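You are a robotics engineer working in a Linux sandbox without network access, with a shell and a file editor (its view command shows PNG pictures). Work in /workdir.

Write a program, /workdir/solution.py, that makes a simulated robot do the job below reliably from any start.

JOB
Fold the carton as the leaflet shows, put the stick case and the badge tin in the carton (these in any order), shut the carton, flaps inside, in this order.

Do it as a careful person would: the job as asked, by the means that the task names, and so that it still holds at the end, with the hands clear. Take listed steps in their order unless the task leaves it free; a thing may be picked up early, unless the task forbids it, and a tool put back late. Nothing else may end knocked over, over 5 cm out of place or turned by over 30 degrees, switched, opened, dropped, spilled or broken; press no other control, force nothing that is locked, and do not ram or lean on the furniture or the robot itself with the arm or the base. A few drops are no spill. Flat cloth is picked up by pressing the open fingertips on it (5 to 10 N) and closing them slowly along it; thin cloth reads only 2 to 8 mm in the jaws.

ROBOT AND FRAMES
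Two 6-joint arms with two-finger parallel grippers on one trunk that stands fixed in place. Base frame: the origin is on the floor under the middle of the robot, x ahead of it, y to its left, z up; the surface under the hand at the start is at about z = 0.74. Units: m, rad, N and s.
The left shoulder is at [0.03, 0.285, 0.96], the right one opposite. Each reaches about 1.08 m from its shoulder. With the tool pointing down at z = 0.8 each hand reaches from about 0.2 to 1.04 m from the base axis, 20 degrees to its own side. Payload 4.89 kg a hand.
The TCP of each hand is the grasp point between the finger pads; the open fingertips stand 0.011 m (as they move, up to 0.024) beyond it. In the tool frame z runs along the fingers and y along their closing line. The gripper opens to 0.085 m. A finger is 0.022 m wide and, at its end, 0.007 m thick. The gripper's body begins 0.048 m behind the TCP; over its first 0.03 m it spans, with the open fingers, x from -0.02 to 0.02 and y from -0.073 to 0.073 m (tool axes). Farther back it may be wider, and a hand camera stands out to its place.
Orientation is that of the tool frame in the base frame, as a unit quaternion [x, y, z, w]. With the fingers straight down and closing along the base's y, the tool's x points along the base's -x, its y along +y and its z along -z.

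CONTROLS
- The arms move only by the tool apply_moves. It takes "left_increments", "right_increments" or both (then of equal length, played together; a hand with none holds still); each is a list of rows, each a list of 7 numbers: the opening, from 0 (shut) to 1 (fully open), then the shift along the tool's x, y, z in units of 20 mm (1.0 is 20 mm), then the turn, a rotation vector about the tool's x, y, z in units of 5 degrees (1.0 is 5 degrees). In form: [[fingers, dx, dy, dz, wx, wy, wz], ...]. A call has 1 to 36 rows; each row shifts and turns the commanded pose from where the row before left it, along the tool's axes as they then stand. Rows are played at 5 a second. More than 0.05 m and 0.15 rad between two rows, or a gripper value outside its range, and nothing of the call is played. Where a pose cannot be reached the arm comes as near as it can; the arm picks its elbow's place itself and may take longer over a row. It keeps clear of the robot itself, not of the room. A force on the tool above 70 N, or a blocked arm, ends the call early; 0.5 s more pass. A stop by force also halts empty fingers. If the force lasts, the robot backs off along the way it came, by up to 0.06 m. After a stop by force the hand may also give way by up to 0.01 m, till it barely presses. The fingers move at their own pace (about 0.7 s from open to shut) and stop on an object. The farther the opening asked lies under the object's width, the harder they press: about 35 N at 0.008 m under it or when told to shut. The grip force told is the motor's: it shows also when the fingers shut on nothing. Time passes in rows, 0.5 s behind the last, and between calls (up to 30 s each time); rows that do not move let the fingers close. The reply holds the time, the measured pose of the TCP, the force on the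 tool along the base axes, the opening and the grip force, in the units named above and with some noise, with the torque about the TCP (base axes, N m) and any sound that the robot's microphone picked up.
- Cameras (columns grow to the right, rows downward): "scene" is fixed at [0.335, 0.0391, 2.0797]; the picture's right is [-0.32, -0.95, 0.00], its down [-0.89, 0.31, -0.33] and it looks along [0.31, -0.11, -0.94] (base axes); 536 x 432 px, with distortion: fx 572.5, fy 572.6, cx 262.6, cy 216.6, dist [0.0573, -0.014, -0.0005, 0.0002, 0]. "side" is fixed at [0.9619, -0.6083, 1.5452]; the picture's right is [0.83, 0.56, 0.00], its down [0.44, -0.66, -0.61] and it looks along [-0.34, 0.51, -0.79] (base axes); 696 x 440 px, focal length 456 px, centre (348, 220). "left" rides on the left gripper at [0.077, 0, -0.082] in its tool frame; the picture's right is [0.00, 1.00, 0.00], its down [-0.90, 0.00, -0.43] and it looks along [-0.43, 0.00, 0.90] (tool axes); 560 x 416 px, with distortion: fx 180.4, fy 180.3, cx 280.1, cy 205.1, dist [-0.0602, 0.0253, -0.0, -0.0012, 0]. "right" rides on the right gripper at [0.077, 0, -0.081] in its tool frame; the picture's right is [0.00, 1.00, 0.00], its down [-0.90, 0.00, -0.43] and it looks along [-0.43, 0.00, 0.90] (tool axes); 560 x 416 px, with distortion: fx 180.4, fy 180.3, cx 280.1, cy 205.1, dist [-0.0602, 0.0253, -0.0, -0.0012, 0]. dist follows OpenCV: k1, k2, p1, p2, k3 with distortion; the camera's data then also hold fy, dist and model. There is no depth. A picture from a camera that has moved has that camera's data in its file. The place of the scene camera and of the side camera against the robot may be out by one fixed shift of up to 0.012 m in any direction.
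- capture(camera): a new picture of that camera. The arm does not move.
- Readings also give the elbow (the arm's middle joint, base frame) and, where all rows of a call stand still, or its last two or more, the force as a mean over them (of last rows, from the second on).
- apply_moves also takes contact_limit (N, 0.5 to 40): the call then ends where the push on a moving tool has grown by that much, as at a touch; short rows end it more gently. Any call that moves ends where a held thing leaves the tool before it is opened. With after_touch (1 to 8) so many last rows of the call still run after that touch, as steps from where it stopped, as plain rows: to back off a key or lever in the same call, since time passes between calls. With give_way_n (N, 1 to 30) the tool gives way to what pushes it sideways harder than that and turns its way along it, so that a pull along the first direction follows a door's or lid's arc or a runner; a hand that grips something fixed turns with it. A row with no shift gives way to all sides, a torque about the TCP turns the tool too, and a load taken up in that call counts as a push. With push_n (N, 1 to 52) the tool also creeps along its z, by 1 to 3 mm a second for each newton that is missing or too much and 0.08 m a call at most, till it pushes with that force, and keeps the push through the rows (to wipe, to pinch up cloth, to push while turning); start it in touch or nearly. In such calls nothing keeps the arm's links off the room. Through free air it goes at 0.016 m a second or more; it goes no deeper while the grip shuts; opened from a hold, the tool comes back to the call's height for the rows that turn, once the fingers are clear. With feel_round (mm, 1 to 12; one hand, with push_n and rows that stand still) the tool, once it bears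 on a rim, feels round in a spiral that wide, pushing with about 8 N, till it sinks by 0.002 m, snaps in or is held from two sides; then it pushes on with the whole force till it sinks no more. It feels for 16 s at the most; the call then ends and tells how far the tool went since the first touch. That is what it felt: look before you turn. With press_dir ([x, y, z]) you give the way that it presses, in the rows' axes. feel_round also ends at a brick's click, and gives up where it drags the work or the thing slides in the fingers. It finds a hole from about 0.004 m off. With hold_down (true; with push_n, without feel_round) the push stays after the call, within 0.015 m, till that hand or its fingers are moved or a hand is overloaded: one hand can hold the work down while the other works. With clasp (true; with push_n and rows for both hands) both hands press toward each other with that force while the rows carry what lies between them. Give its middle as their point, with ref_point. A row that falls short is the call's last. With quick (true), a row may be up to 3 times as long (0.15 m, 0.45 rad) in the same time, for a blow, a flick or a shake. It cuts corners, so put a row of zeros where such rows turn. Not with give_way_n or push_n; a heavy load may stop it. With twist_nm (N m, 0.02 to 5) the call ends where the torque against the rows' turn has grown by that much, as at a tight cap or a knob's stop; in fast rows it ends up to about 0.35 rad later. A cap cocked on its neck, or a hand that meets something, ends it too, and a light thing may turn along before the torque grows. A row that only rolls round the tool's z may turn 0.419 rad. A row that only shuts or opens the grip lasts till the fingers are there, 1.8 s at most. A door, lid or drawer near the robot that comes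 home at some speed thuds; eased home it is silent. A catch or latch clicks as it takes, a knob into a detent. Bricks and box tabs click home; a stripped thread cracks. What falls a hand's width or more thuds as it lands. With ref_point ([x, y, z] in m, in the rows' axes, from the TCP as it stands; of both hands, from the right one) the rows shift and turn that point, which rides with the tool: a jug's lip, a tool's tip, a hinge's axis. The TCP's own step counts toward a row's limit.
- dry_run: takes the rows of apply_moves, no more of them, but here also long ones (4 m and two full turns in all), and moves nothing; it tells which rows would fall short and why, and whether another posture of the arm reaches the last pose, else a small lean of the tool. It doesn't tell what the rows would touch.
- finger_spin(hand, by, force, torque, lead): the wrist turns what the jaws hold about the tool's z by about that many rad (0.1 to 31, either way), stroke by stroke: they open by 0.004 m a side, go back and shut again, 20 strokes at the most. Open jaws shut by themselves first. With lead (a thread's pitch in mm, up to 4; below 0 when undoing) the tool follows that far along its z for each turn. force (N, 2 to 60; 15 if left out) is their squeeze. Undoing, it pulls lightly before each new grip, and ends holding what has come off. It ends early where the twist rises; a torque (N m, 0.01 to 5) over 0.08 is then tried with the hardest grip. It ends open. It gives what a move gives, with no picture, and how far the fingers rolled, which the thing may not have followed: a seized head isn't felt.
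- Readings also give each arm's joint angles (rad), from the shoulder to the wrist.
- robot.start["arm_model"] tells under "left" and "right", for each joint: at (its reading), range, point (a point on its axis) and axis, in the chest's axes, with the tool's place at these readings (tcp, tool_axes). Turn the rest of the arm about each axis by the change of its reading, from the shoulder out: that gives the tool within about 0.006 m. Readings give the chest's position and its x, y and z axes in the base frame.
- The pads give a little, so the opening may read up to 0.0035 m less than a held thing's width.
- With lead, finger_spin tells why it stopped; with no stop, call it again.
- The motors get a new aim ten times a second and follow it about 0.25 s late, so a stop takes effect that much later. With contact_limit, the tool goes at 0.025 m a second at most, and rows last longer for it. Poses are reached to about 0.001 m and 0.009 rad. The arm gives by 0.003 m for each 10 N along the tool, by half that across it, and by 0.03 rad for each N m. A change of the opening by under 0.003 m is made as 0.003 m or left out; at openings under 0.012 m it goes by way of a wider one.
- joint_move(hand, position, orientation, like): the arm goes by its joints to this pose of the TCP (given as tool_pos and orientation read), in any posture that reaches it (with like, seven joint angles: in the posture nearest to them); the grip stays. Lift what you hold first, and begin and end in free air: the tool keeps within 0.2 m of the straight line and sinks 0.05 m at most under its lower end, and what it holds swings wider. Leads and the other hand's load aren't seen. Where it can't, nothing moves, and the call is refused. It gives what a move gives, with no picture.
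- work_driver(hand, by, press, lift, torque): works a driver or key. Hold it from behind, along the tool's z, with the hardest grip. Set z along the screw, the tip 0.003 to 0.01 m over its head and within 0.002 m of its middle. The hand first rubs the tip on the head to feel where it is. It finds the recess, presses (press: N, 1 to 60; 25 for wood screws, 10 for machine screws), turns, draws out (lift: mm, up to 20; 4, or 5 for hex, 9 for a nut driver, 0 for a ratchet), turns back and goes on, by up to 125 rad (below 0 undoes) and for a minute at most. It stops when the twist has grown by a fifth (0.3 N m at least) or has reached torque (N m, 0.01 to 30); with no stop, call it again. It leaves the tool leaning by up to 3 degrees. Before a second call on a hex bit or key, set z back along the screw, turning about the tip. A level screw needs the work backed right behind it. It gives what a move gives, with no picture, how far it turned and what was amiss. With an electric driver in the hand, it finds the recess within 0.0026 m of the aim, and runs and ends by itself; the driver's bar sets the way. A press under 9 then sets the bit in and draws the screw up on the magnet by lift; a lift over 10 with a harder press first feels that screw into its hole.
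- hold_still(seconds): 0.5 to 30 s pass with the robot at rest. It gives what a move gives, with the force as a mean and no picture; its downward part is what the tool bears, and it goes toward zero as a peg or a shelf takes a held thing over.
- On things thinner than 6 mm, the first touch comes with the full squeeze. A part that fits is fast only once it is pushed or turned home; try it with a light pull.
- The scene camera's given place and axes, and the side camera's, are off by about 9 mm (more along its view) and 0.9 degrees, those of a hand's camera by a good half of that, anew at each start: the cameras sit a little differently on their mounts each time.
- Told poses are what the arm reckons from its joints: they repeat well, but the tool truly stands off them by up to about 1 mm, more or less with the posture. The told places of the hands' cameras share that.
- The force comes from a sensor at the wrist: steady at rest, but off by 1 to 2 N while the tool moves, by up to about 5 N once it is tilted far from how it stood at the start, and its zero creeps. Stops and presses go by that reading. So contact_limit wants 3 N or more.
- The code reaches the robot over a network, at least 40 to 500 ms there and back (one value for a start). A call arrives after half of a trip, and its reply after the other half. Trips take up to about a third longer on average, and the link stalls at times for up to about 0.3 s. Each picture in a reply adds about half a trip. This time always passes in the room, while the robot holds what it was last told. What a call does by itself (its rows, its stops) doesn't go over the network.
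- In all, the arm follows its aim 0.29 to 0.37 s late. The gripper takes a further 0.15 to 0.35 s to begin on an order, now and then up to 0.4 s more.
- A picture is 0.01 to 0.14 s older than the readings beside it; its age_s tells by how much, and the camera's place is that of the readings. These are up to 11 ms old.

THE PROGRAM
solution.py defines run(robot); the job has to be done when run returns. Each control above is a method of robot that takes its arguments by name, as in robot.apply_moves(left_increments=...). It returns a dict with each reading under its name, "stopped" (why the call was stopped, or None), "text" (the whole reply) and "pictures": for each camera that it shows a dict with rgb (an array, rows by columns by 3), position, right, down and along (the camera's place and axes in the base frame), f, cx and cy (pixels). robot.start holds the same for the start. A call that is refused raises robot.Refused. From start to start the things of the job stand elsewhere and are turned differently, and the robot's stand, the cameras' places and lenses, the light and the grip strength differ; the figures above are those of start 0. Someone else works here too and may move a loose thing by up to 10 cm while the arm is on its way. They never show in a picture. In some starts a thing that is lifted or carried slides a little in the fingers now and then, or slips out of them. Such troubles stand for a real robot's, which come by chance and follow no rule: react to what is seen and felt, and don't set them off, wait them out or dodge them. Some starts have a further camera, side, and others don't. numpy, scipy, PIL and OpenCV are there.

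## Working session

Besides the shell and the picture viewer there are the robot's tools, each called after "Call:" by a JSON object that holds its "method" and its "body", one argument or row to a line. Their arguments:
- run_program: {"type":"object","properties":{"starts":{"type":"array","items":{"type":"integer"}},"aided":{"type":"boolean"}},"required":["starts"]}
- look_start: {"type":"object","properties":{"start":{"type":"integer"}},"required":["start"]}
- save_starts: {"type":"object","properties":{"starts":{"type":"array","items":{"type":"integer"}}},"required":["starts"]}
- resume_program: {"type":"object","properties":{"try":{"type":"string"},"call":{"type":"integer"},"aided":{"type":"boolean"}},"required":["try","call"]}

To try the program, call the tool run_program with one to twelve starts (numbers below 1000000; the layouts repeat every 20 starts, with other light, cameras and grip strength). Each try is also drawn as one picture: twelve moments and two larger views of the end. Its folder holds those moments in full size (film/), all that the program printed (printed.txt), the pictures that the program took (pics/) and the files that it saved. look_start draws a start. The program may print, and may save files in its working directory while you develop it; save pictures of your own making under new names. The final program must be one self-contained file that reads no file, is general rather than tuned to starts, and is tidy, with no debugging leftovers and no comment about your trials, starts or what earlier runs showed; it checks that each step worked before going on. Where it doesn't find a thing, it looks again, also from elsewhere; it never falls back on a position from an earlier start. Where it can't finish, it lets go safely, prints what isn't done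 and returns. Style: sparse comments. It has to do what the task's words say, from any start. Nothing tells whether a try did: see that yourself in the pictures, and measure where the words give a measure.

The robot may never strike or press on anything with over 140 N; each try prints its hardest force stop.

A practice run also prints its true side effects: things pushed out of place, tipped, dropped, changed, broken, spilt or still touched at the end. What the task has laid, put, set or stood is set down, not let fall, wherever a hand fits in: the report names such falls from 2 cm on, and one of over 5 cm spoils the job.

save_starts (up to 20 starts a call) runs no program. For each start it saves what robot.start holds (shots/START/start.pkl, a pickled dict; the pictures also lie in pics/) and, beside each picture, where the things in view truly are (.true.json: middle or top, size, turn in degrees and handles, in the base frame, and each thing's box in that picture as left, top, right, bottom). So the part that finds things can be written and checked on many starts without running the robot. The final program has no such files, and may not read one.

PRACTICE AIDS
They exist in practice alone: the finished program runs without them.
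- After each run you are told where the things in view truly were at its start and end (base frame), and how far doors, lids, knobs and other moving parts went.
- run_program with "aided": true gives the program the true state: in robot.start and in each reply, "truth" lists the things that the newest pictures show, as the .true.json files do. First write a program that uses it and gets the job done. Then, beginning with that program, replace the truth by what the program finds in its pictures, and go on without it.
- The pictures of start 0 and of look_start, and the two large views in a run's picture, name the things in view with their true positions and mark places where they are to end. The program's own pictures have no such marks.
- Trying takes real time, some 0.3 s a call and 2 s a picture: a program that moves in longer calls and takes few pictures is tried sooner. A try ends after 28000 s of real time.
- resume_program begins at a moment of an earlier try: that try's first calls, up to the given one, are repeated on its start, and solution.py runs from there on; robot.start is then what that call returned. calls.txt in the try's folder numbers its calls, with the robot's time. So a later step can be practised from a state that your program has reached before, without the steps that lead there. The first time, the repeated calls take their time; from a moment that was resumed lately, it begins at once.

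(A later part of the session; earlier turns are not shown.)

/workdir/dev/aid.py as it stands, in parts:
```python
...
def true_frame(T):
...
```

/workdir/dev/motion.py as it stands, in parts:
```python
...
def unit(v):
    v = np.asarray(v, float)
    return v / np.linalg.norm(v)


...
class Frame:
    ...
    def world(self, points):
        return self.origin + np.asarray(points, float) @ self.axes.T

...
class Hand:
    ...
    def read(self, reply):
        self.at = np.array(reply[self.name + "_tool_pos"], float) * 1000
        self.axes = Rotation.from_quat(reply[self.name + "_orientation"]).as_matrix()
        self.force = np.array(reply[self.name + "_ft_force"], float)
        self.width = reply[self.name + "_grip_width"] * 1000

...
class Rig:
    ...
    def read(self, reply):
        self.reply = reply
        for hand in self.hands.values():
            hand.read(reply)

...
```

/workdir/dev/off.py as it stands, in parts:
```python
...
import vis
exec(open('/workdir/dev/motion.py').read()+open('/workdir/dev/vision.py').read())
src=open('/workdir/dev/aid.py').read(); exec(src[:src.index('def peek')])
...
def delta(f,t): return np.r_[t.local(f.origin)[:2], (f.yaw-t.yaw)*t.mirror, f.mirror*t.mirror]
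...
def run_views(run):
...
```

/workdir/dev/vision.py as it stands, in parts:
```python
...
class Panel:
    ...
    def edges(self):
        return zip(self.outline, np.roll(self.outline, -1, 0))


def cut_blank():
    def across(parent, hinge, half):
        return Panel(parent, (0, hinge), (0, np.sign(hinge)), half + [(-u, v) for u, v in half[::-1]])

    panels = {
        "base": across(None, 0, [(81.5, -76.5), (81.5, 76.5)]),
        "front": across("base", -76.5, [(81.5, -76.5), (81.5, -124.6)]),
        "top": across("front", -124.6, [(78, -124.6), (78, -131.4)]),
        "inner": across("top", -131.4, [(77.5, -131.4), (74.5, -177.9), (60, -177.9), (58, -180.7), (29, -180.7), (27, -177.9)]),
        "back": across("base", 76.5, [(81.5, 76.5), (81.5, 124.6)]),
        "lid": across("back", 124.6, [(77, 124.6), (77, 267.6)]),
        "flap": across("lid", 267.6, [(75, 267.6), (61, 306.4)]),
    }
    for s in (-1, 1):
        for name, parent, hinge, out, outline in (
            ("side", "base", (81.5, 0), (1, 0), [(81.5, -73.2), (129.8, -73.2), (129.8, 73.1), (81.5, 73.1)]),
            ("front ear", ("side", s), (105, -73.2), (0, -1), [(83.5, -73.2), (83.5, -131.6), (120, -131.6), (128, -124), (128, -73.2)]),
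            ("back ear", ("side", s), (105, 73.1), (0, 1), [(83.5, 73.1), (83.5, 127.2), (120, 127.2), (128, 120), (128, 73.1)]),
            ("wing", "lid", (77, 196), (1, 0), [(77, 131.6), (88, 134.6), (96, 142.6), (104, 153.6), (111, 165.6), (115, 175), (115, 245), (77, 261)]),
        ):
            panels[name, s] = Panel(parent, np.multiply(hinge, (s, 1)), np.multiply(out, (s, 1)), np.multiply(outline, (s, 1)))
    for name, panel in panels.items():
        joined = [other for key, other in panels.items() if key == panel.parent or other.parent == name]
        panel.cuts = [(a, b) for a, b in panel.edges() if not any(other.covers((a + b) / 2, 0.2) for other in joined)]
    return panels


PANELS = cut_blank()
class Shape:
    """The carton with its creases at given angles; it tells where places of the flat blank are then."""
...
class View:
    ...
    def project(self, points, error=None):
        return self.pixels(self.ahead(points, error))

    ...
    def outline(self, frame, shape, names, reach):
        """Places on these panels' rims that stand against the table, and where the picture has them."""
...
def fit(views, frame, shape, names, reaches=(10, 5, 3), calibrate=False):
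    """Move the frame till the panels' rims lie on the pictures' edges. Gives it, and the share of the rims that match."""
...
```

View /workdir/pics/t.png

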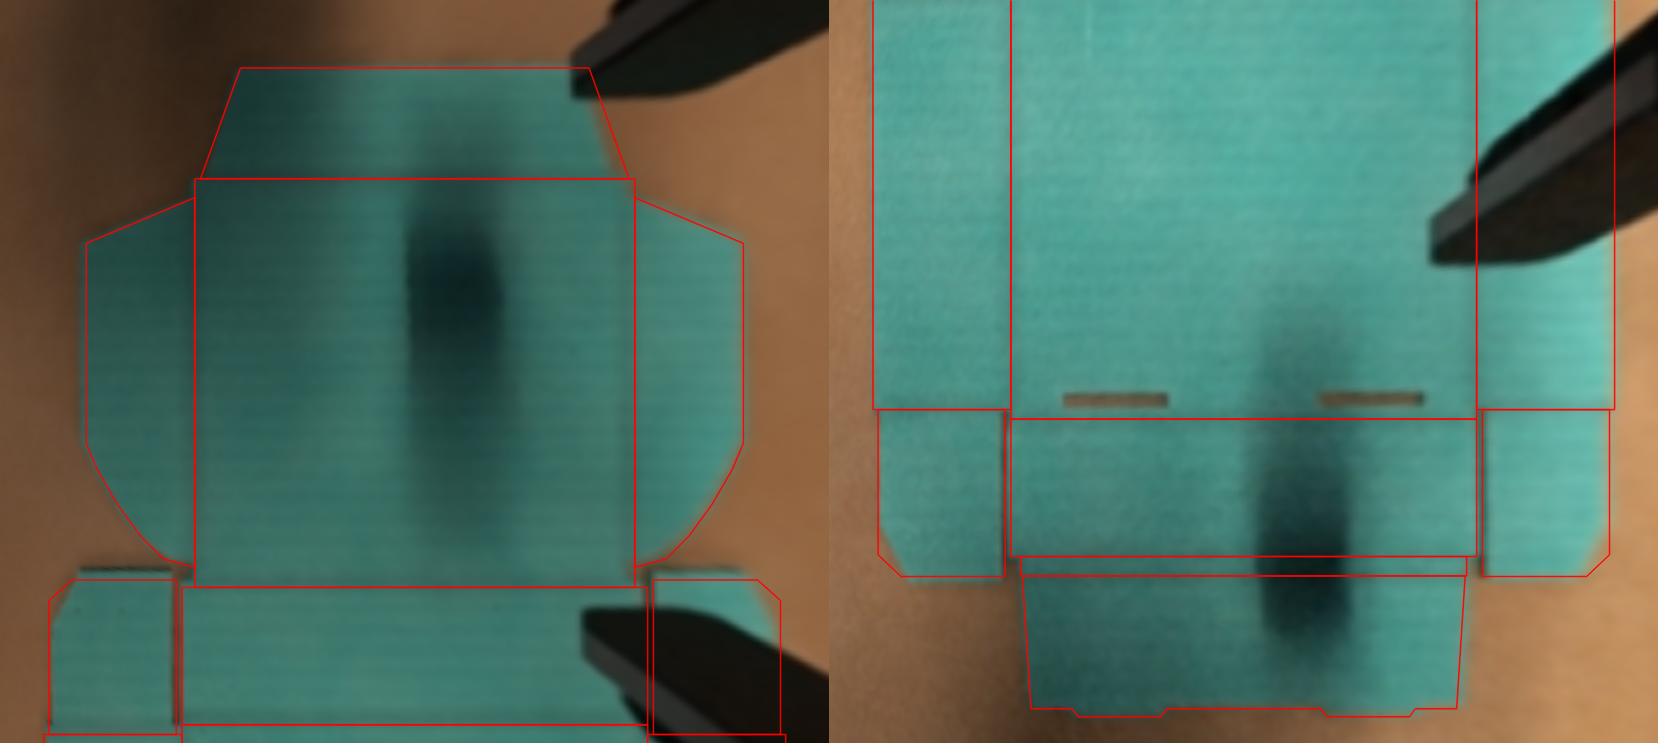

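```bash
cd /workdir && python3 - <<'E'
s=open('dev/vision.py').read()
s=s.replace("[(83.5, -73.2), (83.5, -131.6), (120, -131.6), (128, -124), (128, -73.2)]","[(83.5, -73.2), (83.5, -131.6), (120, -131.6), (128, -114), (128, -73.2)]")
s=s.replace("[(83.5, 73.1), (83.5, 127.2), (120, 127.2), (128, 120), (128, 73.1)]","[(83.5, 73.1), (83.5, 131.5), (120, 131.5), (128, 114), (128, 73.1)]")
s=s.replace("[(77, 131.6), (88, 134.6), (96, 142.6), (104, 153.6), (111, 165.6), (115, 175), (115, 245), (77, 261)]","[(77, 131.6), (88, 135.5), (104, 154), (116.3, 178), (116.3, 245), (77, 261)]")
s=s.replace("[(75, 267.6), (61, 306.4)]","[(73, 267.6), (59, 306.8)]")
open('dev/vision.py','w').write(s)
E
cat > dev/rim.py <<'E'
exec(open('/workdir/dev/off.py').read())
import collections
acc=collections.defaultdict(list)
for run,sl in eval(sys.argv[1]):
    V,cams=run_views(run); vs=V[sl[0]:sl[1]]; t=true_frame(vs[0].truth)
    f,q=fit(vs,t,Shape({}),PANELS,(10,5,3,3),True); print(q,delta(f,t),[c.error for c in cams.values()])
    for v in vs:
        for name,p in PANELS.items():
            pl,nrm,px,_=v.outline(f,Shape({}),[name],3)
            for a,n,x in zip(pl,nrm,px):
                es=list(p.edges()); k=np.argmin([abs(np.linalg.norm(a[:2]-c)+np.linalg.norm(a[:2]-d)-np.linalg.norm(c-d)) for c,d in es]); c,d=es[k]
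                o=unit([d[1]-c[1],c[0]-d[0],0])*p.winding
                J=(v.project(f.world(a+o))-v.project(f.world(a)))@n
                if J>0.5: acc[str(name),k,tuple(c),tuple(d)].append((np.linalg.norm(a[:2]-c)/np.linalg.norm(d-c),(x-v.project(f.world(a)))@n/J))
for k,r in sorted(acc.items()):
    r=np.array(r)
    if len(r)>8:
        m,b=np.polyfit(r[:,0],r[:,1],1); print(k[0],np.array(k[2]),np.array(k[3]),len(r),'%.1f -> %.1f  sd %.2f'%(b,m+b,np.std(r[:,1]-m*r[:,0]-b)))
E
python3 dev/rim.py "[('041_start3',(10,16))]"
```

```text
0.9619335347432024 [-0.16  0.12  0.23  1.  ] [array([ 6.51,  4.72, -1.4 ,  0.1 , -0.75, -0.23]), array([ 2.17,  1.57, -6.63,  0.2 , -0.09,  0.05])]
('back ear', -1) [-83.5 131.5] [-120.   131.5] 28 -1.3 -> -1.7  sd 0.31
('back ear', -1) [-120.   131.5] [-128.  114.] 16 -2.3 -> -1.7  sd 0.31
('back ear', -1) [-128.  114.] [-128.    73.1] 51 -0.4 -> 0.1  sd 0.65
('back ear', 1) [ 83.5 131.5] [120.  131.5] 26 -1.9 -> -2.1  sd 0.14
('back ear', 1) [120.  131.5] [128. 114.] 12 -3.3 -> -2.8  sd 0.34
('back ear', 1) [128. 114.] [128.   73.1] 24 -0.8 -> -1.1  sd 1.12
('front ear', -1) [ -83.5 -131.6] [-120.  -131.6] 34 1.5 -> 1.4  sd 0.29
('front ear', -1) [-120.  -131.6] [-128. -114.] 18 -0.9 -> -0.3  sd 0.15
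('front ear', -1) [-128. -114.] [-128.   -73.2] 46 -0.1 -> 0.1  sd 0.21
('front ear', 1) [  83.5 -131.6] [ 120.  -131.6] 46 1.7 -> 1.1  sd 0.52
('front ear', 1) [ 120.  -131.6] [ 128. -114.] 18 -1.1 -> -0.4  sd 0.12
('front ear', 1) [ 128. -114.] [128.  -73.2] 39 -1.0 -> -0.6  sd 1.27
('side', -1) [-129.8  -73.2] [-129.8   73.1] 180 0.1 -> -0.2  sd 0.22
('side', 1) [129.8 -73.2] [129.8  73.1] 94 -0.8 -> -0.5  sd 1.20
('wing', -1) [-88.  135.5] [-104.  154.] 26 0.8 -> 1.3  sd 0.62
('wing', -1) [-104.  154.] [-116.3  178. ] 32 0.9 -> 1.1  sd 0.36
('wing', -1) [-116.3  178. ] [-116.3  245. ] 70 0.4 -> -0.2  sd 0.31
('wing', -1) [-116.3  245. ] [-77. 261.] 42 0.6 -> 0.4  sd 0.41
('wing', 1) [ 88.  135.5] [104. 154.] 27 0.6 -> 0.7  sd 0.68
('wing', 1) [104. 154.] [116.3 178. ] 40 0.7 -> 0.8  sd 0.32
('wing', 1) [116.3 178. ] [116.3 245. ] 93 0.2 -> -0.1  sd 0.42
('wing', 1) [116.3 245. ] [ 77. 261.] 42 0.3 -> 0.2  sd 0.23
flap [ 73.  267.6] [ 59.  306.8] 35 -1.0 -> 1.3  sd 0.44
flap [ 59.  306.8] [-59.  306.8] 117 0.2 -> 0.5  sd 0.28
flap [-59.  306.8] [-73.  267.6] 39 0.5 -> -0.6  sd 0.51
inner [  77.5 -131.4] [  74.5 -177.9] 55 1.2 -> 1.3  sd 0.23
inner [  74.5 -177.9] [  60.  -177.9] 12 -0.9 -> 0.6  sd 0.41
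inner [  58.  -180.7] [  29.  -180.7] 27 -0.2 -> -0.3  sd 0.13
inner [  27.  -177.9] [ -27.  -177.9] 54 -0.3 -> -0.2  sd 0.19
inner [ -29.  -180.7] [ -58.  -180.7] 27 -0.4 -> 0.1  sd 0.24
inner [ -60.  -177.9] [ -74.5 -177.9] 12 0.7 -> -0.3  sd 0.42
inner [ -74.5 -177.9] [ -77.5 -131.4] 45 1.1 -> 1.2  sd 0.22
lid [ 77.  124.6] [ 77.  267.6] 10 34.6 -> -0.8  sd 0.62
lid [ 77.  267.6] [-77.  267.6] 10 0.1 -> 0.3  sd 0.54
lid [-77.  267.6] [-77.  124.6] 9 0.4 -> 0.8  sd 0.76
```

```bash
cd /workdir && cat dev/x5.py dev/x6.py; sed -n '/^def run/,$p' runs/030_start3/solution.py; sed -n '/^def run/,$p' runs/037_start3/solution.py; cat runs/040_start3/printed.txt
```

```text
def run(robot):
    j=Job(robot); peek(j,'start'); j.choose_hands(); F,L=j.front_hand,j.lid_hand
    j.play(j.park(F),j.park(L)); peek(j,'parked')
    s=-1
    j.pin(L,-s*12,52,gap=36,force=40,brace=(s*4,0)); feel(j,L,'pin'); peek(j,'pinned')
    for push,lift,speed,lean in ((5,5,8,0),(7,5,25,0),(7,5,25,3),(7,5,25,-5),(7,9,25,0),(4,9,25,0),(7,9,25,-10)):
        pair=Pair(j.path(F),(s*129.8,-35),(s,0),(-1,0),56,(0,1),lean)
        j.play(pair.to(9,40).to(9,6).to(9,-2.5,speed=20)); z0=pair.edge[2]=pair.tip(0)[1]
        j.play(pair.to(9,-0.5,22,0.5,speed=25).to(-push,-0.5,13-push,0.5,speed=20)); a=(F.force@j.frame.axes,pair.tip(1),np.degrees(Rotation.from_matrix(F.axes@F.R.T).as_rotvec()))
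        j.play(pair.to(-push,lift,13-push,0.5,speed=speed)); b=(F.force@j.frame.axes,pair.tip(1))
        def ang():
            T=truth(j,('right',)); return T.get('carton left side',{}).get('now')
        a1=ang(); j.rig.hold(2); a2=ang()
        print((push,lift,speed,lean),'z0 %.1f'%z0,*a,'|',*b,a1,'|',F.force@j.frame.axes,a2)
        j.play(pair.to(9,lift,22,0.5,speed=25).to(9,40)); peek(j,'',('scene',))
def run(robot):
    j=Job(robot); peek(j,'start'); j.choose_hands(); F,L=j.front_hand,j.lid_hand
    j.pin(F,25,0,gap=36,lean=22,force=35,camera=1); peek(j,'pinned')
    j.raise_back(); peek(j,'rest'); j.unpin(F); j.hold_tray(); peek(j,'held')
    path=j.raise_lid(); peek(j,'up',set=False)
    for A in ((10,20,30),(40,),(50,),(60,),(70,),(80,),(90,),(100,)):
        j.lower_lid(path,A); peek(j,'',set=False)
    j.rig.hold(10); j.play(path.by((0,0,10),speed=10).height(130)); peek(j,'released'); j.unpin(F); j.rig.hold(20); peek(j,'end')
def run(robot):
    j=Job(robot); peek(j,'start'); j.choose_hands(); F,L=j.front_hand,j.lid_hand
    if L.force[2]>20: L.p=L.p-(0,0,17)
    j.unpin(L); j.play(j.park(L))
    j.pin(F,0,-72,lean=0,z=52,force=35,camera=1); peek(j,'pressed')
    j.sweep_ear(L,-1,1); j.sweep_ear(L,1,1); peek(j,'ears'); j.play(j.park(L)); j.unpin(F); peek(j,'free')
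    j.pin(F,0,142,gap=36,lean=25,force=45,camera=1)
    p=j.fold(L,(0,267.6),(0,1),38.8,(0,1),50,(1,0),175,10); peek(j,'held',set=False); j.play(p.height(90)); peek(j,'flap')
    for s in (-1,1):
        j.pin(F,-s*25,142,gap=36,lean=25,force=45,camera=1)
        p=j.fold(L,(s*77,212),(s,0),36.7,(-1,0),36,(0,1),155,8); peek(j,'held',set=False); j.play(p.height(90)); peek(j,'wing')
    j.play(j.park(L)); j.pin(F,0,-72,lean=20,z=52,force=35,camera=1); peek(j,'pinned')
    pair=j.raise_lid(); peek(j,'up')
def run(robot):
    j=Job(robot); peek(j,'start'); j.choose_hands(); F,L=j.front_hand,j.lid_hand
    j.pin(F,0,142,gap=36,lean=25,force=45,camera=1)
    p=j.fold(L,(0,267.6),(0,1),38.8,(0,1),50,(1,0),103,2); peek(j,'held',set=False); j.play(p.height(90)); peek(j,'flap')
    for s in (-1,1):
        j.pin(F,-s*25,142,gap=36,lean=25,force=45,camera=1); peek(j,'')
        p=j.fold(L,(s*77,212),(s,0),36.7,(-1,0),36,(0,1),165,6); peek(j,'held',set=False); j.play(p.height(90)); j.unpin(F); peek(j,'wing')
    j.pin(F,25,0,gap=36,lean=22,force=35,camera=1)
    j.raise_back(); peek(j,'rest'); j.unpin(F); j.hold_tray(); peek(j,'held')
    j.push_back(); peek(j,'wall',set=False)
    for a in (58,45,35,28):
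        j.span(a); peek(j,'',set=False)
    j.play(j.path(F).by((0,0,10),speed=20).by((0,-35,0),speed=40)); peek(j,'free',set=False)
    j.nudge(-110,85); j.span(19); peek(j,'',set=False)
    for v,z in ((-88,80),(-76,72),(-68,64),(-64,59)):
        j.nudge(v,z); peek(j,'',set=False)
    for a in (14,10):
        j.span(a); peek(j,'',set=False)
    j.nudge(-110,70)
    for a in (5,0,-4):
        j.span(a); peek(j,'',set=False)
    j.rig.hold(10); j.play(j.path(L).by((0,5,0),speed=10).by((0,0,10),speed=10).height(200)); peek(j,'released'); j.rig.hold(20); peek(j,'end')
[start] t=351 sl=89 sr=89 ebl=85 ebr=85 fw=89 top=88 in=92 bw=40 flap=54 wl=90 wr=91 | at [680.4  -7.6] 1.8 tilt 0
[under] t=359 ebl=86 ebr=86 bw=52 | at [680.6  -7.6] 1.8 tilt 0
    130 l F [0.5 0.1 1.7] err [-0.9  0.1 -0.9] w 44.9 other 13
[] t=361 ebl=88 ebr=88 bw=68 | at [680.6  -7.6] 1.8 tilt 0
    115 l F [0.9 0.9 2.5] err [ 0.1  0.4 -0.5] w 44.9 other 13
[] t=363 bw=78 lid=2 | at [680.6  -7.6] 1.8 tilt 0
    103 l F [0.4 1.1 2.2] err [0.2 0.4 0. ] w 44.9 other 13
[] t=364 ebl=89 ebr=89 bw=87 | at [680.6  -7.6] 1.8 tilt 0
    90 l F [-0.2  5.3  4.2] err [-0.1  2.2  1. ] w 45.2 other 13
[] t=366 bw=91 lid=14 | at [680.6  -7.6] 1.8 tilt 0
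    78 l F [-1.   4.6  5.6] err [0.2 1.9 1.5] w 46.0 other 13
[] t=367 lid=37 | at [680.6  -7.6] 1.8 tilt 0
    30 l F [0.  3.9 5.9] err [-0.   1.3  1.4] w 46.4 other 13
[] t=369 lid=51 | at [680.6  -7.6] 1.8 tilt 0
    28 l F [-0.8  6.2  3.1] err [0.3 2.1 0.7] w 83.9 other 13
[] t=372 lid=58 | at [680.8  -7.6] 1.7 tilt 0
[free] t=375 lid=54 | at [681.3 -21.6] 1.8 tilt 0
    -110 r F [0.  0.1 0.5] err [-0.1  0.5  0. ] w 50.3 other 3
    20 l F [ 0.1 -0.4  3.2] err [0.1 0.4 0.7] w 85.0 other 0
[] t=378 lid=62 | at [681.3 -24.6] 1.8 tilt 0
    -86 r F [ 0.2 -4.  -1.2] err [-0.3 -0.8 -0.9] w 50.3 other 10
[] t=380 bw=89 lid=61 flap=77 | at [681.3 -24.6] 1.8 tilt 0
    -74 r F [ 0.6 -3.3 -1.2] err [-0.4 -0.7 -1.1] w 50.3 other 9
[] t=382 bw=86 lid=64 flap=95 | at [681.4 -24.6] 1.8 tilt 0
    -67 r F [-0.4 -2.8 -0.3] err [-0.3 -0.4 -0.5] w 50.3 other 6
[] t=383 lid=67 flap=106 | at [681.3 -24.6] 1.8 tilt 0
    -63 r F [-0.7 -2.4  1.5] err [-0.2  0.1  0.2] w 50.3 other 3
[] t=384 lid=70 flap=115 | at [681.3 -24.6] 1.8 tilt 0
    14 l F [-0.9  1.4  7.2] err [0.3 0.5 2.6] w 86.6 other -1
[] t=386 bw=87 flap=123 | at [681.3 -24.6] 1.8 tilt 0
    10 l F [-1.8  1.6  9.4] err [0.6 0.3 3.4] w 86.6 other -2
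[] t=387 lid=74 flap=128 | at [681.6 -24.6] 1.8 tilt 0
    -110 r F [0.  0.2 0.7] err [-0.5  0.3 -0.3] w 50.3 other 4
    5 l F [ 0.4 -0.   2.8] err [0.5 0.5 0.3] w 85.0 other 1
[] t=392 bw=90 lid=81 flap=96 | at [681.6 -28. ] 2.0 tilt 0
    0 l F [0.4 0.8 2.5] err [ 0.3 -0.4  0.3] w 85.0 other 0
[] t=393 lid=88 flap=92 | at [681.6 -29.6] 1.8 tilt 0
    -4 l F [-0.3  0.7  3.7] err [ 0.7 -0.   1. ] w 85.4 other 1
[] t=394 lid=92 flap=88 | at [681.6 -29.6] 1.8 tilt 0
[released] t=408  | at [681.6 -27.4] 1.8 tilt 0
[end] t=429  | at [681.6 -27.4] 1.8 tilt 0
```

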